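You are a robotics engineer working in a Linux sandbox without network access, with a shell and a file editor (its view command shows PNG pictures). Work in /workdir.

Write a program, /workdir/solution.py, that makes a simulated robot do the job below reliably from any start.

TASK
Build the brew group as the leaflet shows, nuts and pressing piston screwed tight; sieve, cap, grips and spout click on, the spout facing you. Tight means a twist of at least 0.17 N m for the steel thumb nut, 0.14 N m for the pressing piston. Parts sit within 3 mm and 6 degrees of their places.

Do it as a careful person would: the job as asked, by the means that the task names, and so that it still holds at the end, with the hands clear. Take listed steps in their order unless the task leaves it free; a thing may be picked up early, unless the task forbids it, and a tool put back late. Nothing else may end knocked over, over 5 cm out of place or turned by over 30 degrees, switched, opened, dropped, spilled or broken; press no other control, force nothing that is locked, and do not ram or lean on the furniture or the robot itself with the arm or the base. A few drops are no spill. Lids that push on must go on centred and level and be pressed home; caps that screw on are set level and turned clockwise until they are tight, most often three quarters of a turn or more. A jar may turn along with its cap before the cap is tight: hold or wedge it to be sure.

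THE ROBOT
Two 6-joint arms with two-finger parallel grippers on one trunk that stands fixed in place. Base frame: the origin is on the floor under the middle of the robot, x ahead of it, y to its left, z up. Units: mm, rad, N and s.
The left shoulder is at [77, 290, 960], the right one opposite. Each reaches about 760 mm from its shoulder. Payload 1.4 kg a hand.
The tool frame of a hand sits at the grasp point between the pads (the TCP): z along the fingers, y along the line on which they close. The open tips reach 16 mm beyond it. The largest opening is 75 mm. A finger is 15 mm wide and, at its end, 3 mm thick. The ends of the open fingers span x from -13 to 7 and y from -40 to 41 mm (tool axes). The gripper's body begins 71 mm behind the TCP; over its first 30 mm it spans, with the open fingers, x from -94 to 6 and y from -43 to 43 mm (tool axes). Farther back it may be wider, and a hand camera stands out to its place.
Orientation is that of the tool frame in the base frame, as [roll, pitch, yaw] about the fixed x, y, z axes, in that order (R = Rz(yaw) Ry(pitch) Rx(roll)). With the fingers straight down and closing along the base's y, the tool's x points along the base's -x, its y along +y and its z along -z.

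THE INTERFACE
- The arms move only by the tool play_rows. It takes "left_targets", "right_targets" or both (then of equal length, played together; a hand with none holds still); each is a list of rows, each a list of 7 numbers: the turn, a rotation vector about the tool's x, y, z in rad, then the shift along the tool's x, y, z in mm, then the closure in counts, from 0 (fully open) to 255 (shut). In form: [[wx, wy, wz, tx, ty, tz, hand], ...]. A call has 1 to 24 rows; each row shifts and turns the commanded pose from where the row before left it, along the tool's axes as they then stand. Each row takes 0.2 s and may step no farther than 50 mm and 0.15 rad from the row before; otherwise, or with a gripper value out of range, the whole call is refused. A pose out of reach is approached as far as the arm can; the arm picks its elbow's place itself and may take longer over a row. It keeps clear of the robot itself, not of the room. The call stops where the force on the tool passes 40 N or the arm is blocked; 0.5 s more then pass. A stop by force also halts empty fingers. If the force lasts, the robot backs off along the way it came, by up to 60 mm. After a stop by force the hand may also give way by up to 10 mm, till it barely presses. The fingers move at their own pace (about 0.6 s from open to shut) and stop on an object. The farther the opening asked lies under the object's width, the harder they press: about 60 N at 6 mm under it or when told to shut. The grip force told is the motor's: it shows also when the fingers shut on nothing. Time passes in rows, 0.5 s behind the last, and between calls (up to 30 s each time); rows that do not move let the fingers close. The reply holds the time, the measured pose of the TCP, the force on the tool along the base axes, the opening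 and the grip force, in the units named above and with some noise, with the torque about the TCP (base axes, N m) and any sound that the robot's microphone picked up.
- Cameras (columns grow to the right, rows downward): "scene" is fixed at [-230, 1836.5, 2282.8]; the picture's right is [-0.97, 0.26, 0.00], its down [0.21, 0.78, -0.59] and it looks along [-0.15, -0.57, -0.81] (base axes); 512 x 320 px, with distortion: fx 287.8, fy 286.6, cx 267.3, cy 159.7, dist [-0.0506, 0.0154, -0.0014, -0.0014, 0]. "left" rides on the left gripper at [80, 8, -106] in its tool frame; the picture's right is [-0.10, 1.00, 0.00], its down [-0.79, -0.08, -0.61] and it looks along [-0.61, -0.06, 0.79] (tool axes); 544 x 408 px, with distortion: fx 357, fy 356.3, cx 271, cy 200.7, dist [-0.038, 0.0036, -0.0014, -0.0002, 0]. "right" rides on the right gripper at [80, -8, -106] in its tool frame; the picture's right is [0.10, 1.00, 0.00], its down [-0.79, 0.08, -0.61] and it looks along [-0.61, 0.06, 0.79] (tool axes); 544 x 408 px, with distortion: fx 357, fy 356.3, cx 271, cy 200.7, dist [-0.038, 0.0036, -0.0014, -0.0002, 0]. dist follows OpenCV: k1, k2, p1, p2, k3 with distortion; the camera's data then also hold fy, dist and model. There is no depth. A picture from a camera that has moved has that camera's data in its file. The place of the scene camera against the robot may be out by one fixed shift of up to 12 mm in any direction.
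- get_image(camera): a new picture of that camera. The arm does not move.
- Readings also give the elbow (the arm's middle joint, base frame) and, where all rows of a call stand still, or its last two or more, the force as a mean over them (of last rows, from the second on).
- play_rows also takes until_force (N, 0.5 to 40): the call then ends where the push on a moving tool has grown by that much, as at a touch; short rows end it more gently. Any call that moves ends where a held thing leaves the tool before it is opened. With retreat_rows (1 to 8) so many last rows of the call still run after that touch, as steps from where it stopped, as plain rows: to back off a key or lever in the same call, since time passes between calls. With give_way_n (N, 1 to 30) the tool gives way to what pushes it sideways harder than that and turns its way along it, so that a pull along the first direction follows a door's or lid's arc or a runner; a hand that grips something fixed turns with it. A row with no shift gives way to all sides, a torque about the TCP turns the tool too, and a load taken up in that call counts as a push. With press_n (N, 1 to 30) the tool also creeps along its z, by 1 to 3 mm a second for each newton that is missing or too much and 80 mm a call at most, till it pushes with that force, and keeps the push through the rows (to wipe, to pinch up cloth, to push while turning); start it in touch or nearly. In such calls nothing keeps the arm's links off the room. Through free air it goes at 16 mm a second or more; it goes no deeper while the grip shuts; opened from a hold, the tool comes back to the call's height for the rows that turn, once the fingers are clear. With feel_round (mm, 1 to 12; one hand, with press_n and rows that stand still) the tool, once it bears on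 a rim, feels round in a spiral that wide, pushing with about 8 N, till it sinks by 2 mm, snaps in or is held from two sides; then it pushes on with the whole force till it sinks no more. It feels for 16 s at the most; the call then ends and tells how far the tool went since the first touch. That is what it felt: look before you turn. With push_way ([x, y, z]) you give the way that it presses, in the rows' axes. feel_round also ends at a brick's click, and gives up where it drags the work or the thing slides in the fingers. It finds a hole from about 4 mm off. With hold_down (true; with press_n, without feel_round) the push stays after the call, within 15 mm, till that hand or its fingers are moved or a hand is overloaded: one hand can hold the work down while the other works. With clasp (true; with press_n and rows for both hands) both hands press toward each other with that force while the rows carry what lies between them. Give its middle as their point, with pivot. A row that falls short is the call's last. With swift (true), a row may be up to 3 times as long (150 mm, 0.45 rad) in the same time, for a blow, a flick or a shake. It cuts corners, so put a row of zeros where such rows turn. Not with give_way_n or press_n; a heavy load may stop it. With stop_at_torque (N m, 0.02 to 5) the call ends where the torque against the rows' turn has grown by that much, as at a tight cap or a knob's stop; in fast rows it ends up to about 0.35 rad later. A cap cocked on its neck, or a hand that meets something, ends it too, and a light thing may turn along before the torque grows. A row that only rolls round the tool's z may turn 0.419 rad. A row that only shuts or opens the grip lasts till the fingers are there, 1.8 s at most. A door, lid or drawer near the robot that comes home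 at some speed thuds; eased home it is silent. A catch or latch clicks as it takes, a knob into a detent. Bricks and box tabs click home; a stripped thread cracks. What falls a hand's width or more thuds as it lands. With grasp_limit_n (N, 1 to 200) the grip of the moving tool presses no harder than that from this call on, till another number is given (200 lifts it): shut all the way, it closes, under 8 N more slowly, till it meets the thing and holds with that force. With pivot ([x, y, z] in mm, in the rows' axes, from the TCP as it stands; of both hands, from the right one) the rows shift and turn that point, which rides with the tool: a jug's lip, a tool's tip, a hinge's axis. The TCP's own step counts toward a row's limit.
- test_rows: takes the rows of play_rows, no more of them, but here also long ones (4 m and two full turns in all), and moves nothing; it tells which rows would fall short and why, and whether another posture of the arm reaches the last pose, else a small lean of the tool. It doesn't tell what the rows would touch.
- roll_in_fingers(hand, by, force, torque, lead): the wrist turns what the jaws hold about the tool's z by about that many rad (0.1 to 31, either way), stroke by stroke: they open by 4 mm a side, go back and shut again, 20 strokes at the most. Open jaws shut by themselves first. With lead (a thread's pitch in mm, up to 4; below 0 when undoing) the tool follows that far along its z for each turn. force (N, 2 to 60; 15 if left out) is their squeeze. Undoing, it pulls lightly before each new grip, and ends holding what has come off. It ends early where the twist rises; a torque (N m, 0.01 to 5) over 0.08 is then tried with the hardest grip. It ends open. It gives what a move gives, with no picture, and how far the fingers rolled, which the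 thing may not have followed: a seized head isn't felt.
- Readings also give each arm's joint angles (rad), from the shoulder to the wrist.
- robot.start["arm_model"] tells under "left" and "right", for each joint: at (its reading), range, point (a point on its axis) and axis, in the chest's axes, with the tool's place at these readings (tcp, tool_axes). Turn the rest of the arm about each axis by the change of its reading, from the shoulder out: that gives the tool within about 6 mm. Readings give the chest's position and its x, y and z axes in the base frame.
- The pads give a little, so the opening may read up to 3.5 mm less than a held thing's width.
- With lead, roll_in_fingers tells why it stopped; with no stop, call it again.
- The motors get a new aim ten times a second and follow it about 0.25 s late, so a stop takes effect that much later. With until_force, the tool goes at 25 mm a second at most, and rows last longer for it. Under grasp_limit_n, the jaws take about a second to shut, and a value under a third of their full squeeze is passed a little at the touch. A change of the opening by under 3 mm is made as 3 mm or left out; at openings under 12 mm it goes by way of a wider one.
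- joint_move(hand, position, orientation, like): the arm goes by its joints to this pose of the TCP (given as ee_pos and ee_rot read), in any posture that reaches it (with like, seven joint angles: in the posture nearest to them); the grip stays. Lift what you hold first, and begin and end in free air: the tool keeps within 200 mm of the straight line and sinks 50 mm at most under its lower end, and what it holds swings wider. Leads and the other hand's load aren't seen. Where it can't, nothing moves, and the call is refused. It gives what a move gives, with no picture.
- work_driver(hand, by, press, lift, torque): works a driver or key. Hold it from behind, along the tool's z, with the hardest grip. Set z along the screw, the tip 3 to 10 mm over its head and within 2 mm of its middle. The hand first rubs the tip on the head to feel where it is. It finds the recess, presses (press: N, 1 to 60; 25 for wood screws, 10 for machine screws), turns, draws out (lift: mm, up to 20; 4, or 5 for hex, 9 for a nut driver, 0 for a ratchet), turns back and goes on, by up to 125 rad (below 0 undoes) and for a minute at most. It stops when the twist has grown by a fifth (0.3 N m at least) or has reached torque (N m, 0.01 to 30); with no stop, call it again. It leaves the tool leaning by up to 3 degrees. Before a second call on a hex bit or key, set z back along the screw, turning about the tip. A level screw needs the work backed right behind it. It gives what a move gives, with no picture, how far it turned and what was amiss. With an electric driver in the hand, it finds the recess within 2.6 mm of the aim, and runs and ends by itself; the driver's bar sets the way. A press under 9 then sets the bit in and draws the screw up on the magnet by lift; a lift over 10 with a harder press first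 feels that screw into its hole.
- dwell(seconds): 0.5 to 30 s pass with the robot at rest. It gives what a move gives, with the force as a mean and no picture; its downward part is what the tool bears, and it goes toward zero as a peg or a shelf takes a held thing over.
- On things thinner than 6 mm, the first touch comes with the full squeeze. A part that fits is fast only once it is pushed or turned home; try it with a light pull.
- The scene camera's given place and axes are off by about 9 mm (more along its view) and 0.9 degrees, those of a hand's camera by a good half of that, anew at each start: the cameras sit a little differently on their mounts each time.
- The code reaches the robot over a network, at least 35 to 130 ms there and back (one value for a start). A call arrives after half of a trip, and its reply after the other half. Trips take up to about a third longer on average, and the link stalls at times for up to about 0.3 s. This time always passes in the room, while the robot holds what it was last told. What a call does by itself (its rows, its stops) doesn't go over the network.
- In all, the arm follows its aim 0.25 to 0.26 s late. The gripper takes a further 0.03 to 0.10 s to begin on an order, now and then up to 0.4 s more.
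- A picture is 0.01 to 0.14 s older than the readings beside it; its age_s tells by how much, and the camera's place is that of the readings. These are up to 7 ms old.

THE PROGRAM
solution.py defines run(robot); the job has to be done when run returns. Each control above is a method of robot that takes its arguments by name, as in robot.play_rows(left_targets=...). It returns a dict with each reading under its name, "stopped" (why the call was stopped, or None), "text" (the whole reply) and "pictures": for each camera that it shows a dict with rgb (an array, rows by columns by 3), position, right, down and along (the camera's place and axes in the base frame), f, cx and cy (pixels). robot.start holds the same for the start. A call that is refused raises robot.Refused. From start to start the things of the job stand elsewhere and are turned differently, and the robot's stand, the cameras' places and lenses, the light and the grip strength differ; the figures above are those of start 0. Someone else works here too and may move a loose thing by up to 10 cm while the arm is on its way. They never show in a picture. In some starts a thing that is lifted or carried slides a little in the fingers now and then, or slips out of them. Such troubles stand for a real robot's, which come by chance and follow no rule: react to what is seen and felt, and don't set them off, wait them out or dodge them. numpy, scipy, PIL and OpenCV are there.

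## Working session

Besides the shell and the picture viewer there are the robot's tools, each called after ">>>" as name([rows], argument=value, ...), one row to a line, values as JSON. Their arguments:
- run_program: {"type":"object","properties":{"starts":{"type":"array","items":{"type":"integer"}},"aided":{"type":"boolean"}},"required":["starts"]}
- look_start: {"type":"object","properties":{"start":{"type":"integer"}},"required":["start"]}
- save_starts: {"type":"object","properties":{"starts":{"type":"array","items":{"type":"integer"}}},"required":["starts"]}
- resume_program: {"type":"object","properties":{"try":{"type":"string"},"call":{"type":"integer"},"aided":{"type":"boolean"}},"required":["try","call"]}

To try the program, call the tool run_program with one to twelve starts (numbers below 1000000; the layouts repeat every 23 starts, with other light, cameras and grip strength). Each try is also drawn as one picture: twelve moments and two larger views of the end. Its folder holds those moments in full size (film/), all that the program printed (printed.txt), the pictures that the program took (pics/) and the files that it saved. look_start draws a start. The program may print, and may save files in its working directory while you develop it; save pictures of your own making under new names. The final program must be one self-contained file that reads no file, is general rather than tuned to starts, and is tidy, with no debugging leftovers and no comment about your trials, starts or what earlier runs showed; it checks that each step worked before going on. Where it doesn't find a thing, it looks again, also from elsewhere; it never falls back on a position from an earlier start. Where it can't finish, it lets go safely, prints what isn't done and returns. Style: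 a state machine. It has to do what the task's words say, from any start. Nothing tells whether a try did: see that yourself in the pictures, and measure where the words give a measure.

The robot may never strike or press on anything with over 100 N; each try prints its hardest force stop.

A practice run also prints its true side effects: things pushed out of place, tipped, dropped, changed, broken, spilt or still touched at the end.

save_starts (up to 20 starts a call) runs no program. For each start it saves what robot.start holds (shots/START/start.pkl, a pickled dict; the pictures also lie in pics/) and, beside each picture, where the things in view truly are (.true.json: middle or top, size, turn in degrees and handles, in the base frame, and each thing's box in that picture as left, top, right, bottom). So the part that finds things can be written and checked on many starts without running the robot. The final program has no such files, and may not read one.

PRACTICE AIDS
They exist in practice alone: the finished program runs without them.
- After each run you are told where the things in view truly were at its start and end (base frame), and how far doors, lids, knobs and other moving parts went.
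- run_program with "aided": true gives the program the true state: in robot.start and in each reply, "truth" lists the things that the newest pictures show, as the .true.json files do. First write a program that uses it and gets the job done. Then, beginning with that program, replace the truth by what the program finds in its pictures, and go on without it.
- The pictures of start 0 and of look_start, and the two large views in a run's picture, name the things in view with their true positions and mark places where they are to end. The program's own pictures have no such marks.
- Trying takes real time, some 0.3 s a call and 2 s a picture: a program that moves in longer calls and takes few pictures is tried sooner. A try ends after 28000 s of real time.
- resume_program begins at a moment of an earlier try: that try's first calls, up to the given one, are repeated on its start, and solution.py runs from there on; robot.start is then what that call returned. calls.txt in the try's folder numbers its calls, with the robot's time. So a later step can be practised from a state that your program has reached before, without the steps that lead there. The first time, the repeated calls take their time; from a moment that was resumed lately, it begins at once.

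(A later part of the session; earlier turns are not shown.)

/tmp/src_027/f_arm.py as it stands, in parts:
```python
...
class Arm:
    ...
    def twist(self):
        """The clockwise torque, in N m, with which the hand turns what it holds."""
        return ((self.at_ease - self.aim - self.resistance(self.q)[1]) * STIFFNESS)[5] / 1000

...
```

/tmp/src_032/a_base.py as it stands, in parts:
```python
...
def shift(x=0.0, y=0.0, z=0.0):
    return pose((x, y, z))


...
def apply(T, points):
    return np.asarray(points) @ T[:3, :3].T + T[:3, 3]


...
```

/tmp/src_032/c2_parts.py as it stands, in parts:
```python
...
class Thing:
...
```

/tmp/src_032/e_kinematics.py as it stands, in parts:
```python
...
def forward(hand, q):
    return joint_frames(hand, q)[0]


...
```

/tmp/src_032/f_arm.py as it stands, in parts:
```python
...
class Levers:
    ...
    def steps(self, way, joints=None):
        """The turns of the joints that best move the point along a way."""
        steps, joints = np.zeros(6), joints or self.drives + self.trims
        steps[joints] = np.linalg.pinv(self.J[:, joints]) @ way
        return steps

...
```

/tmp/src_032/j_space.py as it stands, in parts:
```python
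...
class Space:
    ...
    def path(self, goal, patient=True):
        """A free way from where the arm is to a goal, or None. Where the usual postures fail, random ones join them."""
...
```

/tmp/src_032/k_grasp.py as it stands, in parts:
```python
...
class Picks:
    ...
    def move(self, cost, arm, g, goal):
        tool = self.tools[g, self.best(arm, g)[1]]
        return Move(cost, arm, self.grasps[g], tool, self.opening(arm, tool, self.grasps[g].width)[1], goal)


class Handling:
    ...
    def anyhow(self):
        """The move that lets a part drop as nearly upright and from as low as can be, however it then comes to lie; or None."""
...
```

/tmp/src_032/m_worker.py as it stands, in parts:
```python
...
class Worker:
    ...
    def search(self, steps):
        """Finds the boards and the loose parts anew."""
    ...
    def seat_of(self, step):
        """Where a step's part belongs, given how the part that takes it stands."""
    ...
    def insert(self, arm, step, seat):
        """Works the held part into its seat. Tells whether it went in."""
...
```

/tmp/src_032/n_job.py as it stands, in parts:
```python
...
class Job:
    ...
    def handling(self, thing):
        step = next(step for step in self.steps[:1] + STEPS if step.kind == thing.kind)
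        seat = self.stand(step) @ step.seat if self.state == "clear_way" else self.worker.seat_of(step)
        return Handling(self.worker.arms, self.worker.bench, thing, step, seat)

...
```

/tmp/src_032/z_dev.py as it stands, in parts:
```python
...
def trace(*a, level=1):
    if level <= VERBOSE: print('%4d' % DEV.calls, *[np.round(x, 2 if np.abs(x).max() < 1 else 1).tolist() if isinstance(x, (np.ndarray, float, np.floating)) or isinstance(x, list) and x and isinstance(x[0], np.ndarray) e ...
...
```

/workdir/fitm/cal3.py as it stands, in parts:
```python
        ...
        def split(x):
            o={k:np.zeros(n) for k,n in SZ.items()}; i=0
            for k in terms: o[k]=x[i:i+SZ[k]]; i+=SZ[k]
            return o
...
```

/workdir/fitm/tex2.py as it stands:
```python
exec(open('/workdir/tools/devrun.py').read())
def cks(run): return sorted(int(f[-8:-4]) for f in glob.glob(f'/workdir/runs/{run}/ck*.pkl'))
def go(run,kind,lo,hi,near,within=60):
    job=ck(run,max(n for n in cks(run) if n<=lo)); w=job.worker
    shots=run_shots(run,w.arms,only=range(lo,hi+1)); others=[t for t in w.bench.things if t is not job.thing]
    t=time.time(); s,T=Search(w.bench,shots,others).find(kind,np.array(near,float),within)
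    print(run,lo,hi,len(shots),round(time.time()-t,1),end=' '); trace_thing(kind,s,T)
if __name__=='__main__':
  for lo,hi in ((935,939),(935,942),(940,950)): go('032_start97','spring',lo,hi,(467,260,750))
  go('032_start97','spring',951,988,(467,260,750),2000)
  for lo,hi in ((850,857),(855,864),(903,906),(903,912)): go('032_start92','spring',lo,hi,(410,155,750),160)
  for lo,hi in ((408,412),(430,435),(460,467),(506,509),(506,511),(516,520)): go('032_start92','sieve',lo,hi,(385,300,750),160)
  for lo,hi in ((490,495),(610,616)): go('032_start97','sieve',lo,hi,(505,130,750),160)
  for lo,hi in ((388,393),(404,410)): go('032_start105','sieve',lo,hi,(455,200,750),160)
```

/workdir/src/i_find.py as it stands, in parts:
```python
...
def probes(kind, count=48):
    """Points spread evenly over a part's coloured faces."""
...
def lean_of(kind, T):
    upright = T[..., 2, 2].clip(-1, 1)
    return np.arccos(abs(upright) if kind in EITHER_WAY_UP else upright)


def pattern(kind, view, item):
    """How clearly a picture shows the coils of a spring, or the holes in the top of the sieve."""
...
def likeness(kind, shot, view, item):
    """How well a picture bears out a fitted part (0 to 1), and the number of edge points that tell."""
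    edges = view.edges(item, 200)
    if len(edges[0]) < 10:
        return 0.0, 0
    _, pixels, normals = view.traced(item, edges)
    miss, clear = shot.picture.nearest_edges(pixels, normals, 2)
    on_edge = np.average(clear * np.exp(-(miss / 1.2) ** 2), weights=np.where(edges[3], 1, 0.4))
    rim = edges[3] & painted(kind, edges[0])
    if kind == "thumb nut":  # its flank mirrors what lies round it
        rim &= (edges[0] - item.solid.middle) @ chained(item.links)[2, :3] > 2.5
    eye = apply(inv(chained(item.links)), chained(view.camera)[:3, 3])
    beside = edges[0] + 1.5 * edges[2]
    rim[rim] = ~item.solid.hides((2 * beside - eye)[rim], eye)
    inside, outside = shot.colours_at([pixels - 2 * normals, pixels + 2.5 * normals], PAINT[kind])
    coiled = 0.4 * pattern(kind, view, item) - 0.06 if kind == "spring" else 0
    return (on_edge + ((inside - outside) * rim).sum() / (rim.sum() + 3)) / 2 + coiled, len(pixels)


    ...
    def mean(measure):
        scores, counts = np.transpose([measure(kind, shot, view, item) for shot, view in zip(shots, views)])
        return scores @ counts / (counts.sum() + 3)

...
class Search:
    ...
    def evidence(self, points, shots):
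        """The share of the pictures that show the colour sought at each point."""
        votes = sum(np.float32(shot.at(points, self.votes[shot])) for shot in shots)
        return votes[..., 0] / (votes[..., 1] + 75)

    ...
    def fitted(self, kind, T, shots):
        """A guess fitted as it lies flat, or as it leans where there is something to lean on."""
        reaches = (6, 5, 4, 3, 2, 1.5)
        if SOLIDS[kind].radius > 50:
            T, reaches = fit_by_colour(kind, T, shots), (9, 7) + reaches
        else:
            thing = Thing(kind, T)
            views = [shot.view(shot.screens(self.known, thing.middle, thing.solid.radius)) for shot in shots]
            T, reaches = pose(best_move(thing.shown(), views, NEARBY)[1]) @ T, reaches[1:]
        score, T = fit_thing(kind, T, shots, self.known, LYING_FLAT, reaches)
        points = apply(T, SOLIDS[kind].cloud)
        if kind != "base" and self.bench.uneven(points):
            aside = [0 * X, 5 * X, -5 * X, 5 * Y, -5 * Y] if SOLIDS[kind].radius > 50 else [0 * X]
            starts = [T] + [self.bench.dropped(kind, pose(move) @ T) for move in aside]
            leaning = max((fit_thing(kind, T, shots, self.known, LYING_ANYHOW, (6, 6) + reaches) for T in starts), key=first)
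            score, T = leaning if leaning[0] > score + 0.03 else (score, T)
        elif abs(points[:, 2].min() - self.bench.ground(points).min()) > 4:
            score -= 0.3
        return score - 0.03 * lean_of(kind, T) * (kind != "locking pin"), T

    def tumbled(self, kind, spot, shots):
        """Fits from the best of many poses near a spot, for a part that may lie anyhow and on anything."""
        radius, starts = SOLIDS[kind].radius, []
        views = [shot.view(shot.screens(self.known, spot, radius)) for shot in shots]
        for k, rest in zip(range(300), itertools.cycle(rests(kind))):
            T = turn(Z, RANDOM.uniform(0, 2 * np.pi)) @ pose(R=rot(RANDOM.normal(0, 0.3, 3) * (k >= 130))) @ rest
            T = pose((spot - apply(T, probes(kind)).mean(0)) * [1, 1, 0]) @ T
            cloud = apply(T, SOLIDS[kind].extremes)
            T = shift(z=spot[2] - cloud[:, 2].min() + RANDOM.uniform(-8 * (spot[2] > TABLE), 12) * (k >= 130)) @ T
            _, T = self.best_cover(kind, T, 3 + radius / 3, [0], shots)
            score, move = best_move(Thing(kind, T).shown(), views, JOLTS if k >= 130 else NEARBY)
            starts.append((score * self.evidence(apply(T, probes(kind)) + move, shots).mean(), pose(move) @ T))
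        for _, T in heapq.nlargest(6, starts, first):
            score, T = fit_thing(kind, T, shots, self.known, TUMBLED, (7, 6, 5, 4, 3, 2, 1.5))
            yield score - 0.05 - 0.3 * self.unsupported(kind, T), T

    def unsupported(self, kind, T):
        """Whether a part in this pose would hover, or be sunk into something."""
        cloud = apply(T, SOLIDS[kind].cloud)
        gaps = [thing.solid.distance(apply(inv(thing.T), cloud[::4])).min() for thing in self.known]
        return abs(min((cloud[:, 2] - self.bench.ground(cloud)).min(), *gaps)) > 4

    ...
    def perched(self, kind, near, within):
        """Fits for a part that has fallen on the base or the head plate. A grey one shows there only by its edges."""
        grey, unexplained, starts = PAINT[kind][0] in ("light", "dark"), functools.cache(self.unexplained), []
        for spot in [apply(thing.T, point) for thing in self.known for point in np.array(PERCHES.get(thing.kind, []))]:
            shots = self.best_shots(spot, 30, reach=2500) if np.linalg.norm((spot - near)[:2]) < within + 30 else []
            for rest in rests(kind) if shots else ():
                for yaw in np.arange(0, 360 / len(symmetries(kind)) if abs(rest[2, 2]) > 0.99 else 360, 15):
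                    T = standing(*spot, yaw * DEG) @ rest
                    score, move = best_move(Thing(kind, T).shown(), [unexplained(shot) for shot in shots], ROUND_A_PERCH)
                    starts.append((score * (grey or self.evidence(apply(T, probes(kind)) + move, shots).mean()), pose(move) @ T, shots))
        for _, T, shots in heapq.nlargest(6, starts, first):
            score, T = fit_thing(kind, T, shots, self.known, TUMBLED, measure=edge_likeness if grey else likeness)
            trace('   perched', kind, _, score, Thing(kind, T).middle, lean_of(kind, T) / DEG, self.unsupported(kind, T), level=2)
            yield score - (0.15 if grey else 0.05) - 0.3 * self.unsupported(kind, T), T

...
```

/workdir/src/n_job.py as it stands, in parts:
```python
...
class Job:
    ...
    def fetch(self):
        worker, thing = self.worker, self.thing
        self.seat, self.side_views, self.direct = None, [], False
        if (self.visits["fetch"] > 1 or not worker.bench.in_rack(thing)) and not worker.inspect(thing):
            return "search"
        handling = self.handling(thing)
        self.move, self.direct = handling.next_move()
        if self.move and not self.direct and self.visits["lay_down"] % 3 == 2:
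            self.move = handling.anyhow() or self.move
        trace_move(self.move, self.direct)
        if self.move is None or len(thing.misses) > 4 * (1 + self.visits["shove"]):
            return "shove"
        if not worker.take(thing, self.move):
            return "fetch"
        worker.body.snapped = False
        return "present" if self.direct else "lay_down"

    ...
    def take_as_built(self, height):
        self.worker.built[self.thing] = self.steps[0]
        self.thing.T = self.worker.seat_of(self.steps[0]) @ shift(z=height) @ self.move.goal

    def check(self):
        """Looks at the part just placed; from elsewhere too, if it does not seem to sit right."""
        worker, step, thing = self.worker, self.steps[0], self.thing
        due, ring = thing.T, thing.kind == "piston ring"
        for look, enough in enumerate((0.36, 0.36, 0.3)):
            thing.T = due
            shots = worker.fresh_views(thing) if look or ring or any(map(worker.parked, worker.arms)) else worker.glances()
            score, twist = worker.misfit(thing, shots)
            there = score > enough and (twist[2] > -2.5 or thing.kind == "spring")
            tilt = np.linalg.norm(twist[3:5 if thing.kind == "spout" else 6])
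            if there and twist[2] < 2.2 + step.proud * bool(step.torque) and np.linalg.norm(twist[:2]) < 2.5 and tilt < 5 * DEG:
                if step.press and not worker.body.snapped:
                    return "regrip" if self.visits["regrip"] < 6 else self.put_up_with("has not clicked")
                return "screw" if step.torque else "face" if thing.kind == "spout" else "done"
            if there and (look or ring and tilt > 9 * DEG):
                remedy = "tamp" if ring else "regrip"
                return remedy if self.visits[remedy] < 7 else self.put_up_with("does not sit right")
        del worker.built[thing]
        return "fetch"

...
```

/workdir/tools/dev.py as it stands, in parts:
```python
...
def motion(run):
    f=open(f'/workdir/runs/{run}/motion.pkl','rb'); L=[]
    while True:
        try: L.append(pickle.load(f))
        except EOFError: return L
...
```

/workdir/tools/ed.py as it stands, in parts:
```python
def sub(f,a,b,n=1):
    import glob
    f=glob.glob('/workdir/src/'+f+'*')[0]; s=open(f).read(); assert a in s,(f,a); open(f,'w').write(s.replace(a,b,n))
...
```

View /workdir/pics/a.png

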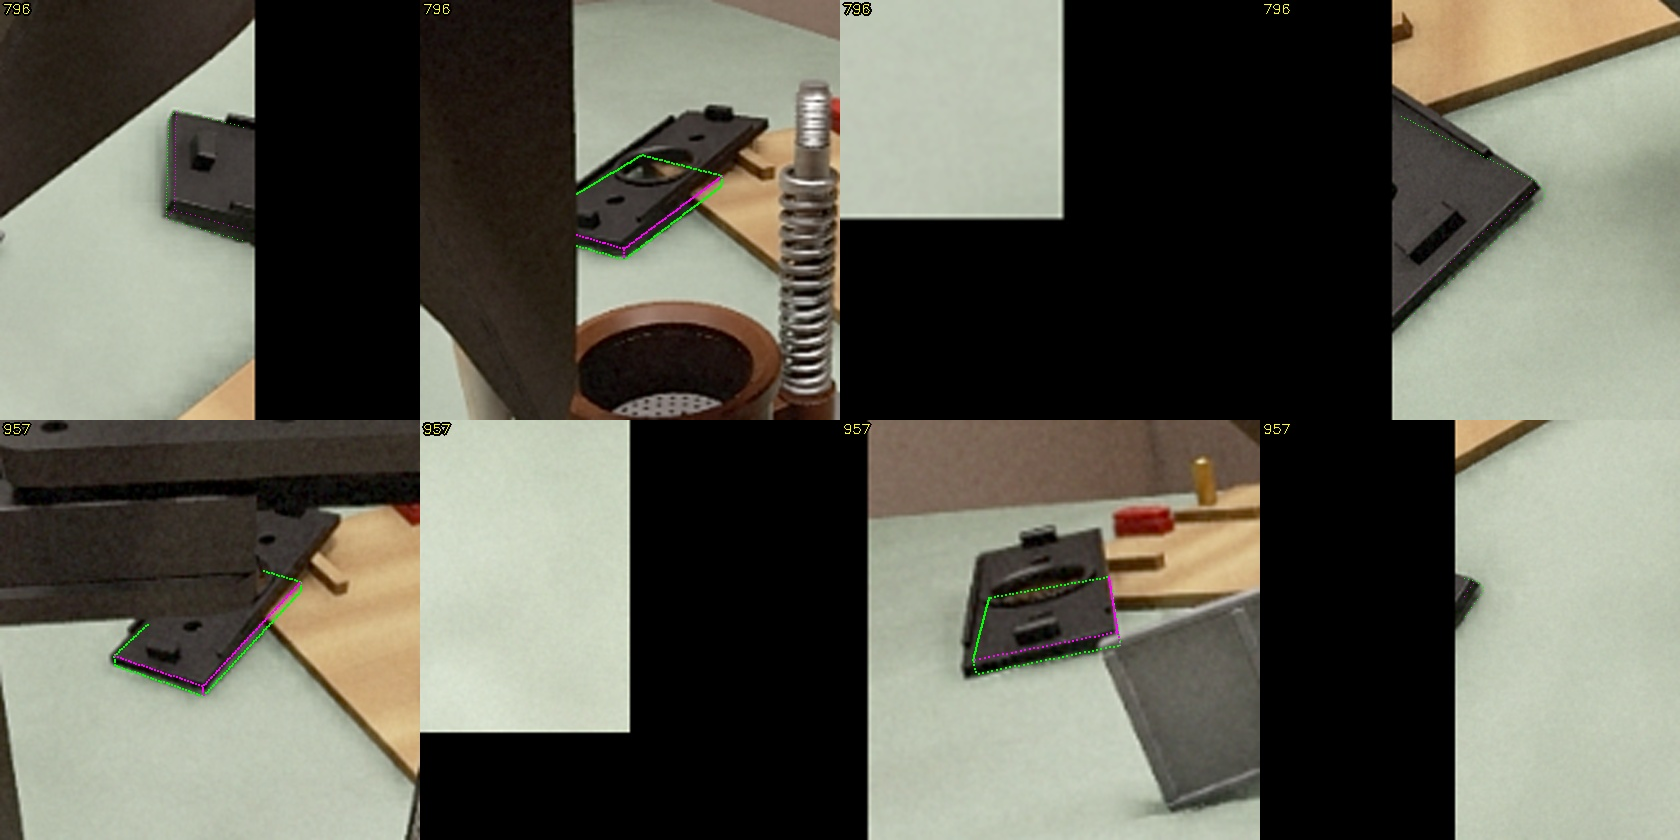

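```bash
cd /workdir; python3 - <<'E'
import sys; sys.path.insert(0,'tools')
from ed import *
sub('i_','0.4 * pattern(kind, view, item) - 0.06','0.5 * pattern(kind, view, item) - 0.07')
sub('i_','''        return score - 0.03 * lean_of(kind, T) * (kind != "locking pin"), T
''','''        return score - 0.03 * lean_of(kind, T) * (kind != "locking pin") - 0.3 * self.borrowed(kind, T, shots), T

    def borrowed(self, kind, T, shots):
        """Whether a flat part has been fitted to the outline of something else."""
        trace('   own', kind, self.evidence(apply(T, probes(kind)), shots).mean(), Thing(kind, T).middle, level=2)
        return kind in ("side frame", "head plate") and self.evidence(apply(T, probes(kind)), shots).mean() < 0.2
''')
sub('i_','''            yield score - 0.05 - 0.3 * self.unsupported(kind, T), T
''','''            yield score - 0.05 - 0.3 * (self.unsupported(kind, T) or self.borrowed(kind, T, shots)), T
''')
sub('n_','''        self.thing.T = self.worker.seat_of(self.steps[0]) @ shift(z=height) @ self.move.goal
''','''        seat = self.worker.seat_of(self.steps[0]) @ self.move.goal
        self.thing.T, self.seat = shift(z=height) @ seat, seat if self.seat is None else self.seat
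''')
sub('n_','''            there = score > enough and (twist[2] > -2.5 or thing.kind == "spring")
            tilt = np.linalg.norm(twist[3:5 if thing.kind == "spout" else 6])
            if there and twist[2] < 2.2 + step.proud * bool(step.torque) and np.linalg.norm(twist[:2]) < 2.5 and tilt < 5 * DEG:''',
'''            aside, tilt = np.linalg.norm(twist[:2]), np.linalg.norm(twist[3:5 if thing.kind == "spout" else 6])
            there = score > enough + 0.03 * np.clip(aside - 2, 0, 7) and (twist[2] > -2.5 or thing.kind == "spring")
            if there and twist[2] < 2.2 + step.proud * bool(step.torque) and aside < 2.5 and tilt < 5 * DEG:''')
E
cat > /tmp/a.py <<'E'
__name__='x'
exec(open('/workdir/fitm/tex2.py').read())
VERBOSE=2
for lo,hi in ((787,794),(787,796),(792,802)): go('032_start105','side frame',lo,hi,(468,15,750),160)
go('032_start105','side frame',948,957,(450,93,750),160)
go('032_start105','side frame',818,823,(417,562,750),60)
E
python3 /tmp/a.py | grep -v perched | cut -c1-150 | uniq | head -90; grep -n "def goal\|goal" src/k_grasp.py | head -20; grep -h "misfit piston ring" runs/0[23]*/out.txt | awk '{print}' | python3 -c "
import sys,re,numpy as np
for l in sys.stdin:
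    m=re.search(r'ring (\S+) \[(.*?)\]',l); t=np.array(eval(m[2]))
    if np.hypot(*t[3:5])>9 and float(m[1])>.36: print(l.split()[0],m[1],round(np.hypot(*t[:2]),1),t[2],round(np.hypot(*t[3:5])),end=' | ')
"
```

```text
   0    own side frame 0.47999998927116394 [468.3, 13.8, 742.7]
   0    own side frame 0.47999998927116394 [468.3, 13.7, 742.8]
   0    own side frame 0.4099999964237213 [461.8, -10.0, 765.7]
   0    own side frame 0.3700000047683716 [461.1, -13.5, 765.8]
   0       side frame [464.0, 0.0, 740.0] 3 [(0.39, 90), (0.39, 90), (0.16, 90), (0.03, 90)]
   0    own side frame 0.05999999865889549 [570.2, -69.0, 808.3]
   0    own side frame 0.03999999910593033 [625.8, -58.2, 750.6]
   0    own side frame 0.029999999329447746 [586.4, -84.2, 800.2]
   0    own side frame 0.03999999910593033 [601.1, -92.3, 766.1]
   0    own side frame 0.05000000074505806 [601.3, -92.3, 765.9]
   0       side frame [572.0, -76.0, 740.0] 3 [(-0.4, 0), (-0.43, 90), (-0.09, 9), (0.01, 90), (0.01, 90)]
   0    own side frame 0.33000001311302185 [486.3, -36.2, 758.2]
   0    own side frame 0.3199999928474426 [486.2, -36.2, 758.3]
   0    own side frame 0.3799999952316284 [490.6, -25.4, 750.8]
   0    own side frame 0.36000001430511475 [487.3, -23.2, 750.6]
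   0    own side frame 0.41999998688697815 [494.7, -12.3, 743.0]
   0    own side frame 0.41999998688697815 [494.0, -13.5, 742.9]
   0       side frame [476.0, -68.0, 740.0] 3 [(0.13, 90), (0.13, 90), (-0.23, 90), (-0.24, 90), (0.05, 90), (0.08, 90)]
   0    own side frame 0.49000000953674316 [466.2, 20.8, 742.9]
   0    own side frame 0.44999998807907104 [477.1, 32.4, 742.9]
   0       side frame [476.0, 68.0, 740.0] 3 [(0.27, 90), (-0.01, 90)]
   0    own side frame 0.550000011920929 [461.3, 7.8, 757.2]
   0       side frame [464.0, 0.0, 740.0] 3 [(0.04, 82), (0.3, 80), (0.03, 85), (0.04, 82), (-0.04, 82), (0.13, 83)]
032_start105 787 794 3 14.5    0   found side frame 0.39 [468.0, 14.0, 743.0] yaw -80 lean 90 no truth
   0    own side frame 0.5199999809265137 [468.0, 12.7, 742.7]
   0    own side frame 0.5199999809265137 [468.1, 12.7, 742.8]
   0    own side frame 0.38999998569488525 [466.6, -7.6, 765.4]
   0       side frame [468.0, 8.0, 740.0] 4 [(0.36, 90), (0.37, 90), (0.05, 90)]
   0    own side frame 0.5 [503.1, 10.7, 742.8]
   0    own side frame 0.5199999809265137 [503.0, 10.8, 742.8]
   0       side frame [532.0, 36.0, 740.0] 3 [(0.2, 90), (0.2, 90)]
   0    own side frame 0.41999998688697815 [493.9, -15.6, 742.9]
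   0    own side frame 0.4399999976158142 [493.9, -15.7, 742.9]
   0    own side frame 0.36000001430511475 [493.1, -16.1, 750.5]
   0    own side frame 0.4099999964237213 [493.3, -15.7, 749.7]
   0    own side frame 0.36000001430511475 [489.0, -10.3, 758.3]
   0    own side frame 0.41999998688697815 [484.3, -10.0, 758.2]
   0       side frame [480.0, -60.0, 740.0] 4 [(0.11, 90), (0.1, 90), (-0.29, 90), (-0.27, 90), (-0.29, 90), (-0.24, 90)]
   0    own side frame 0.05000000074505806 [570.2, -69.1, 808.3]
   0    own side frame 0.05000000074505806 [626.2, -80.6, 743.1]
   0    own side frame 0.07000000029802322 [567.1, -100.5, 742.9]
   0       side frame [572.0, -80.0, 740.0] 3 [(-0.5, 0), (0.31, 89), (-0.22, 90)]
   0    own side frame 0.46000000834465027 [478.2, 29.9, 742.8]
   0    own side frame 0.46000000834465027 [480.5, 34.2, 742.9]
   0       side frame [456.0, 76.0, 740.0] 4 [(0.02, 90), (0.02, 90)]
   0    own side frame 0.5600000023841858 [468.8, 11.7, 746.9]
   0    own side frame 0.5699999928474426 [470.3, 13.2, 746.6]
   0    own side frame 0.5699999928474426 [470.1, 13.2, 746.6]
   0    own side frame 0.550000011920929 [481.0, 11.5, 745.2]
   0       side frame [468.0, 8.0, 740.0] 4 [(0.34, 83), (0.27, 84), (0.32, 83), (-0.0, 82), (0.24, 85), (-0.02, 84)]
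   0       side frame [532.0, 36.0, 740.0] 3 [(-0.08, 84), (-0.09, 84), (-0.08, 84), (-0.09, 80), (-0.1, 85), (-0.13, 83)]
032_start105 787 796 4 19.9    0   found side frame 0.37 [468.0, 13.0, 743.0] yaw -118 lean 90 no truth
   0    own side frame 0.550000011920929 [467.3, 13.0, 742.4]
   0       side frame [468.0, -4.0, 740.0] 4 [(0.38, 90), (0.38, 90)]
   0    own side frame 0.029999999329447746 [533.0, -86.2, 808.4]
   0    own side frame 0.12999999523162842 [517.3, -90.7, 800.4]
   0    own side frame 0.25 [540.9, -96.7, 796.6]
   0       side frame [516.0, -120.0, 748.0] 2 [(-0.48, 0), (-0.14, 8), (0.15, 7)]
   0    own side frame 0.46000000834465027 [509.6, -4.7, 743.0]
   0    own side frame 0.3400000035762787 [537.5, 7.7, 743.2]
   0       side frame [524.0, -48.0, 740.0] 4 [(0.04, 90), (0.1, 90)]
   0    own side frame 0.10999999940395355 [571.1, -119.4, 808.3]
   0    own side frame 0.18000000715255737 [622.3, -119.4, 801.0]
   0    own side frame 0.019999999552965164 [627.8, -88.3, 792.9]
   0       side frame [584.0, -92.0, 740.0] 2 [(-0.14, 6), (-0.04, 5), (-0.08, 0)]
   0    own side frame 0.550000011920929 [467.3, 12.9, 742.5]
   0    own side frame 0.4399999976158142 [495.6, 39.3, 742.8]
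   0       side frame [520.0, 44.0, 740.0] 4 [(0.38, 89), (0.18, 90)]
   0    own side frame 0.05999999865889549 [621.4, 113.0, 765.9]
   0    own side frame 0.15000000596046448 [732.8, 181.4, 766.0]
   0       side frame [612.0, 84.0, 740.0] 2 [(-0.3, 90), (-0.02, 90)]
   0       side frame [548.0, 112.0, 740.0] 2 []
   0    own side frame 0.5299999713897705 [468.2, 13.0, 746.2]
   0    own side frame 0.550000011920929 [468.0, 13.5, 746.8]
   0    own side frame 0.550000011920929 [467.9, 13.5, 746.8]
   0    own side frame 0.5299999713897705 [465.9, 12.0, 747.3]
   0       side frame [468.0, -4.0, 740.0] 4 [(0.35, 85), (0.35, 85), (0.35, 85), (0.33, 83), (0.05, 85), (0.06, 85)]
   0    own side frame 0.14000000059604645 [495.4, -103.5, 798.7]
   0    own side frame 0.18000000715255737 [502.4, -94.2, 803.9]
   0    own side frame 0.20000000298023224 [522.6, -100.0, 804.1]
   0    own side frame 0.07000000029802322 [507.4, -147.3, 775.6]
   0       side frame [516.0, -120.0, 748.0] 2 [(-0.24, 3), (-0.21, 4), (0.02, 22), (-0.2, 75), (-0.06, 85), (-0.21, 18)]
   0    own side frame 0.3499999940395355 [499.6, -20.0, 769.2]
   0       side frame [524.0, -48.0, 740.0] 4 [(-0.18, 85), (-0.18, 85), (-0.18, 85), (-0.25, 57), (0.08, 78), (-0.25, 80)]
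032_start105 792 802 4 17.3    0   found side frame 0.38 [467.0, 13.0, 743.0] yaw -13 lean 89 no truth
   0    own side frame 0.5299999713897705 [475.6, 99.2, 792.8]
   0    own side frame 0.5199999809265137 [450.3, 89.9, 766.7]
   0    own side frame 0.5199999809265137 [450.5, 90.1, 766.2]
   0       side frame [460.0, 96.0, 740.0] 4 [(0.15, 0), (0.17, 90), (0.17, 90)]
   0    own side frame 0.38999998569488525 [447.8, 52.3, 766.6]
25:Move = collections.namedtuple("Move", "cost arm grasp pick opening goal")
140:    def move(self, cost, arm, g, goal):
142:        return Move(cost, arm, self.grasps[g], tool, self.opening(arm, tool, self.grasps[g].width)[1], goal)
175:        """The best move straight to the seat, as the part lies or from another pose, or None. Its goal is counted from the seat."""
222:                        goals = poses @ inv(rest) @ shift(z=-apply(tipped, extremes)[:, 2].min()) @ tipped
223:                        costs = least + after + strain(arm, goals @ self.grasps[g].T, LIFT * Z) + abs(tilt) / 60
224:                        options += [(costs[k], arm, g, goals[k], rested[k % len(rested)], after[k])
228:            _, arm, g, goal, T, prospect = options[k]
231:                gap = tightness(self.picks.spaces[arm], goal @ self.grasps[g].T, LIFT * Z, min(self.grasps[g].width + 16, WIDEST))
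263:            goals = raised @ inv(self.grasps[g].T)
264:            costs = strain(arm, raised, LIFT * Z) / 2 + 5 * lean_of(self.kind, goals) + (fall / 25) ** 2
265:            options += [(costs[k] + self.picks.strain[arm][g].min() / 2, arm, g, goals[k]) for k in np.argsort(costs)[:8]]
268:            _, arm, g, goal = options[k]
269:            gap = tightness(self.spaces[arm], goal @ self.grasps[g].T, LIFT * Z, self.grasps[g].width + 16)
260 0.48 0.6 4.5 15 | 267 0.57 0.2 4.6 14 | 271 0.65 1.0 6.2 21 | 275 0.59 0.4 6.5 18 | 279 0.54 0.5 5.5 19 | 288 0.53 1.1 4.9 18 | 292 0.66 0.8 6.0 18 | 360 0.48 0.1 5.9 18 | 365 0.58 0.4 6.4 20 | 376 0.59 0.1 5.9 18 | 381 0.47 0.2 7.6 14 | 395 0.75 1.1 4.3 19 | 400 0.49 0.2 7.6 13 | 343 0.69 0.6 4.8 14 | 357 0.76 1.0 3.5 16 | 362 0.75 0.4 4.6 15 | 379 0.74 0.3 4.5 15 | 270 0.45 1.4 2.7 10 | 276 0.5 0.5 5.7 20 | 291 0.56 0.7 3.6 19 | 297 0.43 0.3 5.7 19 | 315 0.44 0.9 2.4 15 | 321 0.5 0.3 5.6 20 | 289 0.57 0.6 4.9 14 | 272 0.58 0.2 5.4 17 | 329 0.56 2.3 7.0 22 | 354 0.61 1.8 7.2 21 | 370 0.63 0.9 6.0 18 | 288 0.55 0.2 3.7 11 | 312 0.58 0.4 4.9 15 | 324 0.54 0.3 4.2 13 | 355 0.55 0.6 5.9 18 | 343 0.48 5.2 7.0 28 | 
```

```bash
cd /workdir; sed -n 100,275p src/k_grasp.py; grep -h "plan bench" runs/03*/out.txt | awk '{printf "%s ", $4}' 
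```

```text
    turned[..., :3, 3] = tools[..., :3, 3] + PAD[2, 3] * (tools - turned)[..., :3, 2]
    return turned


class Picks:
    """The ways to pick a part up as it lies. Bold ones are askew, at full stretch, close by things or cut short by a board's edge."""

    def __init__(self, spaces, grasps_, thing, bold=False):
        self.spaces, self.grasps, self.cloud = {arm: copy.copy(space) for arm, space in spaces.items()}, grasps_, thing.cloud
        for space in self.spaces.values():
            space.graze, space.margin, space.give = (9, 1.5, 3) if bold else (4, 4, 0)
        yaws = (0, -12, 12, -25, 25, -38, 38)[:1 if not bold else 3 if thing.solid.radius > 35 else 7]
        twists = list(itertools.product(yaws, (0, -12, 12) if bold else (0,)))
        square = alike(thing.kind, thing.T) @ np.array([grasp.T for grasp in grasps_])[:, None]
        self.tools = np.concatenate([askew(square, *twist) for twist in twists], 1)
        own = np.add.outer([grasp.cost for grasp in grasps_], np.abs(twists).sum(1).repeat(square.shape[1]) / 20)
        own += sum(np.linalg.norm((self.tools - move.pick)[..., :3, :3], axis=(2, 3)) < 0.6 for move in thing.misses[1:])
        elbow = STRAIGHT_ELBOW if bold else STEADY_ELBOW
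        self.strain = {arm: own if arm.held else strain(arm, self.tools, LIFT * Z, elbow) + own for arm in spaces}
        self.best = functools.cache(self.best)

    def opening(self, arm, tool, width):
        """A surcharge for a tight spot, and how wide to open the fingers there."""
        best, space = (np.inf, 0), self.spaces[arm]
        if arm.held:
            return 0, width
        shut = min(space.finger_gap(tool, width + 2 * spare, space.points) for spare in (0, 3))
        for spare in (10, 6, 3.5) + (14,) * bool(space.give) if shut > 0.5 else ():
            opening = min(width + 2 * spare, WIDEST)
            gap = min(tightness(space, tool, LIFT * Z, opening), 2 * space.finger_gap(tool, opening, self.cloud) - space.give)
            cost = 0.05 * max(5 + space.give - gap, 0) ** 2 + 0.1 * max(5 - shut, 0) + 0.08 * abs(10 - spare)
            cost += 0.3 * space.sunk(tool, opening)
            best = min(best, (cost if gap > 0.5 else np.inf, opening))
            if gap > 4 + space.give or gap < -8:
                break
        return best

    def best(self, arm, g):
        return cheapest(self.strain[arm][g], lambda k: self.opening(arm, self.tools[g, k], self.grasps[g].width)[0], most=60)

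    def move(self, cost, arm, g, goal):
        tool = self.tools[g, self.best(arm, g)[1]]
        return Move(cost, arm, self.grasps[g], tool, self.opening(arm, tool, self.grasps[g].width)[1], goal)


class Handling:
    """The ways in which the arms can take one part and bring it to its seat, or to a better place on the bench."""

    def __init__(self, arms, bench, thing, step, seat):
        """A part in hand keeps its grasp."""
        self.bench, self.thing, self.kind, self.grasps = bench, thing, thing.kind, grasps(thing.kind)
        if holders := [arm for arm in arms if arm.held is thing]:
            arms, self.grasps = holders, [Grasp(inv(arm.in_hand), arm.width + 1, 0) for arm in holders]
        self.holds = np.array([grasp.T for grasp in self.grasps])[:, None]
        self.spaces = {arm: Space(arm, bench, thing) for arm in arms}
        self.pairs = list(itertools.product(arms, range(len(self.grasps))))
        self.way_in = (step.depth + 22 - 12 * seat[2, 2]) * seat[:3, 2]
        self.places = seat @ shift(z=0 if step.torque else step.proud) @ symmetries(self.kind) @ self.holds
        tilt = np.arccos(-self.places[..., 2, 2].clip(-1, 1))
        self.place_strain = {arm: strain(arm, self.places, self.way_in) + step.fuss * tilt ** 2 for arm in arms}
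        for costs in self.place_strain.values() if step.torque else ():  # room for the first quarter turn
            costs += sum(np.roll(costs - costs.min(1, keepdims=True, initial=99), k, 1).clip(0, 0.6) for k in (2, 4, 6))
        self.place, self.picks = functools.cache(self.place), Picks(self.spaces, self.grasps, thing)

    def place(self, arm, g):
        def surcharge(k):
            for raised in (0, 3):
                tool, width = shift(z=raised) @ self.places[g, k], self.grasps[g].width
                gap = min(tightness(self.spaces[arm], tool, self.way_in, width + spare) for spare in (0, 2 * LET_GO))
                if gap > 0.5:
                    return 0.2 * max(6 - gap, 0) + raised
            return np.inf
        return cheapest(self.place_strain[arm][g], surcharge)

    def to_seat(self, T=None):
        """The best move straight to the seat, as the part lies or from another pose, or None. Its goal is counted from the seat."""
        picks = self.picks if T is None else Picks(self.spaces, self.grasps, Thing(self.kind, T))
        least = np.array([picks.strain[arm][g].min() + self.place_strain[arm][g].min() for arm, g in self.pairs])

        def surcharge(k):
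            cost = self.place(*self.pairs[k])[0]
            return cost + picks.best(*self.pairs[k])[0] - least[k] if np.isfinite(cost) else cost

        cost, k = cheapest(least, surcharge, most=80)
        return None if k is None else picks.move(cost, *self.pairs[k], symmetries(self.kind)[self.place(*self.pairs[k])[1]])

    def free_spots(self, allowed):
        """Level places with room round them: some handy for each arm, and one between them."""
        bench, radius = self.bench, self.thing.solid.radius
        taken = np.zeros(PLAN.shape[:2], bool)
        taken[cells_of(next(iter(self.spaces.values())).points)] = True
        ground = bench.ground(PLAN)
        level = np.maximum(depth_in(ground > TABLE), depth_in(ground == TABLE))
        room = np.minimum(depth_in(~taken), bench.room - 10) - radius
        worth = np.where(allowed & (level > radius + 8) & (room > 12), 5 * room.clip(None, 50), -np.inf)
        for anchor in ((430, 290), (430, -270), (400, 0), (360, 330), (360, -300)):
            cell = np.unravel_index((worth - np.linalg.norm(PLAN[..., :2] - anchor, axis=2)).argmax(), worth.shape)
            if np.isfinite(worth[cell]):
                yield np.r_[PLAN[cell][:2], ground[cell]]
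            worth[np.linalg.norm(PLAN - PLAN[cell], axis=2) < 60] = -np.inf

    def prospects(self, poses):
        """What it would cost to bring the part to its seat from each of the poses; where it cannot be, how it leans."""
        tools = np.array([alike(self.kind, T) for T in poses])[:, None] @ self.holds
        own = np.array([grasp.cost for grasp in self.grasps])
        costs = [strain(arm, tools, LIFT * Z).min(2) + own + [self.place(arm, g)[0] for g in range(len(own))]
                 for arm in self.spaces]
        return np.minimum(np.min(costs, (0, 2)), NO_WAY + 4 * lean_of(self.kind, poses[0]))

    def to_bench(self, allowed=True, bold=False, limit=np.inf):
        """The best move to a place on the bench, or None. A part may be let go tilted where it drops into its rest."""
        picks = Picks(self.spaces, self.grasps, self.thing, True) if bold else self.picks
        options, extremes, onward = [], self.thing.solid.extremes, {}
        for spot, rest in itertools.product(self.free_spots(allowed), steady_rests(self.kind, self.thing.T)):
            poses = np.array([standing(*spot, yaw) @ rest for yaw in np.arange(0, 360, 20) * DEG])
            rested = poses[:1] if self.kind not in NOT_ROUND and abs(rest[2, 2]) > 0.99 else poses
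            after = np.resize(self.prospects(rested), len(poses))
            for arm, g in self.pairs:
                least, axis = picks.strain[arm][g].min() + 0.5 * lean_of(self.kind, rest), (rest @ self.grasps[g].T)[:3, 1]
                for tilt in (0, -10, 10, -20, 20, -30, 30) if np.isfinite(least) and abs(axis[2]) < 0.5 else ():
                    tipped = turn(unit(axis * [1, 1, 0]), tilt * DEG) @ rest
                    if tilt == 0 or falls_back(self.kind, rest, turn(unit(axis * [1, 1, 0]), 1.4 * tilt * DEG) @ rest):
                        goals = poses @ inv(rest) @ shift(z=-apply(tipped, extremes)[:, 2].min()) @ tipped
                        costs = least + after + strain(arm, goals @ self.grasps[g].T, LIFT * Z) + abs(tilt) / 60
                        options += [(costs[k], arm, g, goals[k], rested[k % len(rested)], after[k])
                                    for k in np.argsort(costs)[:5] if costs[k] < limit]

        def surcharge(k):
            _, arm, g, goal, T, prospect = options[k]
            extra = picks.best(arm, g)[0] - picks.strain[arm][g].min()
            if np.isfinite(extra):
                gap = tightness(self.picks.spaces[arm], goal @ self.grasps[g].T, LIFT * Z, min(self.grasps[g].width + 16, WIDEST))
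                extra += 0.2 * max(6 - gap, 0) if gap > 0.5 else np.inf
            if np.isfinite(extra) and prospect < NO_WAY:
                if T.tobytes() not in onward:
                    onward[T.tobytes()] = move.cost if (move := self.to_seat(T)) else NO_WAY + 4 * lean_of(self.kind, T)
                extra += onward[T.tobytes()] - prospect
            return extra

        cost, k = cheapest(np.array([option[0] for option in options]), surcharge, limit, None)
        return None if k is None else picks.move(cost, *options[k][1:4])

    def detour(self, allowed=True, limit=np.inf):
        """A move to the bench for less than a limit, or None; a bold one only where it saves much."""
        move = self.to_bench(allowed, False, limit)
        limit = move.cost if move else limit
        return limit > 7 and self.to_bench(allowed, True, limit - 2.5) or move

    def next_move(self):
        """The best move, or None, and whether it goes straight to the seat."""
        direct = self.to_seat()
        detour = None if direct and direct.cost < 3.3 else self.detour(limit=direct.cost - 1 if direct else np.inf)
        return detour or direct, bool(direct and not detour)

    def anyhow(self):
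        """The move that lets a part drop as nearly upright and from as low as can be, however it then comes to lie; or None."""
        angles = itertools.product(self.free_spots(True), range(-180, 180, 30), range(-70, 71, 10))
        tools = np.array([hand_pose(spot, heading * DEG, pitch * DEG) for spot, heading, pitch in angles]).reshape(-1, 4, 4)
        lowest, options = (HAND_ROOM - HAND_CORNERS @ tools[:, 2, :3].T).max(0, initial=TIP), []
        for arm, g in self.pairs:
            under = -(apply(inv(self.grasps[g].T), self.thing.solid.extremes) @ tools[:, 2, :3].T).min(0)
            fall, raised = (lowest - under).clip(0), tools.copy()
            raised[:, 2, 3] += under + fall
            goals = raised @ inv(self.grasps[g].T)
            costs = strain(arm, raised, LIFT * Z) / 2 + 5 * lean_of(self.kind, goals) + (fall / 25) ** 2
            options += [(costs[k] + self.picks.strain[arm][g].min() / 2, arm, g, goals[k]) for k in np.argsort(costs)[:8]]

        def surcharge(k):
            _, arm, g, goal = options[k]
            gap = tightness(self.spaces[arm], goal @ self.grasps[g].T, LIFT * Z, self.grasps[g].width + 16)
            return self.picks.best(arm, g)[0] - self.picks.strain[arm][g].min() + 2 * max(3 - gap, 0)

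        cost, k = cheapest(np.array([option[0] for option in options]), surcharge, most=None)
        return None if k is None else self.picks.move(cost, *options[k][1:])


2.3 2.5 4.9 5.2 2.3 2.0 4.0 1.0 2.4 2.7 1.1 4.5 2.3 1.6 2.4 0.8 5.4 2.4 2.5 2.7 1.5 2.2 2.9 1.9 1.6 2.4 2.8 1.6 2.8 2.3 2.0 3.1 5.8 12.0 12.0 12.0 12.0 12.0 12.0 12.0 12.0 12.0 12.0 12.0 12.0 12.0 2.7 2.2 6.8 7.9 7.1 3.1 1.7 4.2 10.7 8.6 13.9 14.8 13.9 13.5 2.1 4.4 7.3 1.8 2.1 2.2 7.5 2.4 2.9 28.4 27.0 2.4 2.3 9.3 3.1 7.6 4.4 27.7 26.8 7.7 
```

```bash
cd /workdir; python3 - <<'E'
import sys; sys.path.insert(0,'tools')
from ed import *
sub('i_','yield score - (0.15 if grey else 0.05) - 0.3','yield score - 0.15 * grey - 0.3')
sub('n_','''        if self.move and not self.direct and self.visits["lay_down"] % 3 == 2:
            self.move = handling.anyhow() or self.move
''','''        if self.move and not self.direct:
            futile = self.move.cost > NO_WAY and lean_of(thing.kind, self.move.goal) > 170 * DEG
            self.move = (futile or self.visits["lay_down"] % 3 == 2) and handling.anyhow() or self.move
''')
E
grep -n "def path" -A48 src/j_space.py; grep -n "def follow" -A32 src/f_arm.py; cat > /tmp/a.py <<'E'
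exec(open('/workdir/tools/devrun.py').read())
import re
for run in ['031_start%d'%s for s in (20,21,22,35,65,69)]:
    kinds={}
    for l in open(f'runs/{run}/out.txt'):
        if m:=re.match(r'\s*(\d+) == (\w+) (.*?) ?cpu',l): kinds[int(m[1])]=m[3]
    H=collections.defaultdict(list)
    for m in motion(run):
        if m[6]:
            k=kinds[max(n for n in kinds if n<m[0])]
            H[k]+=[forward(m[1],q)[:3,3] for q in m[4]]
    print(run,' '.join('%s:%d/%d/%d'%(k[:5],np.max(np.array(v)[:,2]),np.min(np.array(v)[:,0]),len(v)) for k,v in H.items()))
E
python3 /tmp/a.py
```

```text
96:    def path(self, goal, patient=True):
97-        """A free way from where the arm is to a goal, or None. Where the usual postures fail, random ones join them."""
98-        ends, home = np.array([self.arm.q, goal]), parking(self.arm)
99-        nodes = [*ends, *self.over(ends[0]), *self.over(goal), *[np.r_[q[0], home[1:]] for q in ends]]
100-        for count in (0, 60, 150) if patient else (0,):
101-            moves = RANDOM.normal(0, 50, (count, 3)) + 40 * Z
102-            scattered = [self.arm.rough_joints(pose(move) @ self.arm.true_pose(q)) for move in moves for q in ends]
103-            nodes += [q for q in scattered if self.arm.leeway(q) > 0.05 and self.clearance(q) > 6][:count // 3]
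104-            if (way := self.shortest(np.array(nodes), 5 if count else 12)) is not None:
105-                return way
106-        return None
107-
108-    def shortest(self, nodes, margin):
109-        """The shortest free way from the first posture to the second, or None."""
110-        ends = [(self.arm.true_pose(q)[:3, 3], self.clearance(q)) for q in nodes[:2]]
111-        lengths = np.linalg.norm((nodes[:, None] - nodes) * [4, 4, 3, 2, 2, 1], axis=2) + 0.2
112-        ways, done = [(0.0, 0.0, [0])], set()
113-        while ways:
114-            _, length, way = heapq.heappop(ways)
115-            if way[-1] in done or len(way) > 1 and not self.passable(*nodes[way[-2:]], ends, margin):
116-                continue
117-            if way[-1] == 1:
118-                return nodes[way[1:]]
119-            done.add(way[-1])
120-            for k in set(range(len(nodes))) - done:
121-                heapq.heappush(ways, (length + lengths[way[-1], k] + lengths[k, 1] * (k != 1), length + lengths[way[-1], k], way + [k]))
122-        return None
123-
124-    def viewpoint(self, points, distance, cameras=(), elevation=50, screens=()):
125-        """A posture from which the hand's camera sees the points well, and from another side than other cameras."""
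126-        arm, middle = self.arm, points.mean(0)
127-        sight = unit([0, -0.14, 1])
128-        options = np.array(list(itertools.product(range(-165, 180, 15), range(-30, 55, 10), (1, 1.2, 1.5, 1.9, 2.3))))
129-        poses = np.array([hand_pose(middle, heading * DEG, pitch * DEG) @ pose(-apply(arm.mount, scale * distance * sight))
130-                          for heading, pitch, scale in options])
131-        postures, eyes = arm.rough_joints(poses), (poses @ arm.mount)[:, :3, 3]
132-        costs = 1.5 * np.log(options[:, 2]) + abs(60 - options[:, 1] - elevation) / 90 + 0.05 * abs(postures[:, 5])
133-        for camera in cameras:
134-            costs += 1.5 * (unit(eyes - middle) @ unit(camera[:3, 3] - middle)) ** 4
135-        best = np.inf, None
136-        for k in np.argsort(costs):
137-            if costs[k] < best[0] and arm.leeway(postures[k]) > 0.07 and all(self.clearance(postures[k], w) > 14 for w in (WIDEST, 24)):
138-                hidden = View(None, [Link(pose(eyes[k]))], screens).hidden(points).mean()
139-                best = min(best, (costs[k] + 2 * hidden, postures[k]), key=first)
140-        return best
141-
142-
235:    def follow(self, arm, waypoints, length=40.0, width=None):
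236-        """Moves along straight joint paths and eases into the last waypoint."""
237-        path = stepped(arm.hand, [arm.q + arm.slack, *waypoints], length, 0.125)
238-        arm.bias = arm.bias.clip(-0.005, 0.005) if length > 20 else arm.bias
239-        before = path[-2] if len(path) > 1 else arm.q + arm.slack
240-        return self.play(arm, arm.lead(path[:-1] + [0.2 * before + 0.8 * path[-1], path[-1], path[-1]]), width)
241-
242-    def line(self, arm, target, length=15.0, width=None):
243-        """Moves the tool in a straight line."""
244-        start = arm.tool
245-        twist = offset(start, target)
246-        count = int(np.linalg.norm(twist[:3]) / (0.95 * length)) + 1
247-        return self.follow(arm, [arm.joints_for(nudge(start, twist * k / count)) for k in range(1, count + 1)], length, width)
248-
249-    def correct(self, arm, target):
250-        """Takes out most of a small error with all joints."""
251-        miss, ahead = arm.joints_for(target) - arm.q - arm.slack, arm.aim - arm.at_ease
252-        _, friction = arm.resistance(arm.q)
253-        lag = np.where(np.sign(miss) * ahead > 0.5 * friction, np.minimum(abs(ahead), 1.2 * friction), 0.85 * friction + BACKLASH)
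254-        self.play(arm, [arm.at_ease + (abs(miss) > 0.0015) * (miss + np.sign(miss) * lag)])
255-
256-    def settle(self, arm, target, point, axis=Z, within=0.5, short=(-1.0, 1.0), tries=8, span=15.0):
257-        """Brings a point of the tool over its target, short of it along an axis by so much. Gives the error left.
258-
259-        The joints land a little off at random, so a few are trimmed again and again while friction holds the rest.
260-        A wrong roll counts as much as it shifts what lies a span away from the point.
261-        """
262-        trims = []
263-        if np.linalg.norm((target - arm.tool)[:3, 3]) > 60:
264-            raise Trouble("the %s hand has not got to its place" % arm.hand)
265-        for attempt in range(tries + 1):
266-            levers, miss = Levers(arm, point, axis), apply(target, point) - apply(arm.tool, point)
267-            roll = -offset(arm.tool, target)[5]
031_start20 eject:942/352/112 locki:909/331/116 pisto:969/368/66 sieve:1037/324/86 cylin:998/364/98 sprin:975/370/119 side :1025/331/158 head :979/350/85 thumb:937/352/202 press:1124/348/90 plung:980/363/39 cap:979/336/106 spout:998/323/259 grip:1081/325/590
031_start21 eject:902/356/113 locki:836/370/81 pisto:976/370/70 sieve:898/316/85 cylin:956/361/93 sprin:967/359/168 side :1070/337/152 head :920/353/105 thumb:968/365/146 press:1001/365/70 plung:978/352/150 cap:962/358/72 spout:972/363/97 grip:1024/341/276
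031_start22 eject:902/296/222 locki:818/303/91 pisto:891/327/49 sieve:1036/320/123 cylin:973/344/165 sprin:965/358/139 side :1039/357/180 head :967/349/160 thumb:933/353/127 press:992/327/86 plung:1004/336/49 cap:965/337/81 spout:980/308/235 grip:998/342/302
031_start35 eject:1004/353/208 locki:849/344/164 pisto:922/336/72 sieve:919/336/82 cylin:970/361/84 sprin:976/352/175 side :1060/325/174 head :934/344/112 thumb:974/343/178 press:1007/347/82 plung:980/356/73 cap:961/345/77 spout:977/354/122 grip:1071/327/256
031_start65 eject:998/399/138 locki:933/373/75 pisto:995/381/71 sieve:985/357/116 cylin:960/373/105 sprin:978/369/150 side :1052/346/225 head :934/296/188 thumb:939/364/174 press:1009/365/86 plung:986/377/58 cap:964/347/118 spout:981/359/124 grip:1058/350/342
031_start69 eject:991/297/177 locki:922/303/109 pisto:1029/339/58 sieve:914/316/139 cylin:948/342/147 sprin:972/343/196 side :1000/362/403 head :962/363/52 thumb:936/358/117 press:989/330/95 plung:970/312/543 cap:962/357/92 spout:982/342/116 grip:1060/293/254
```

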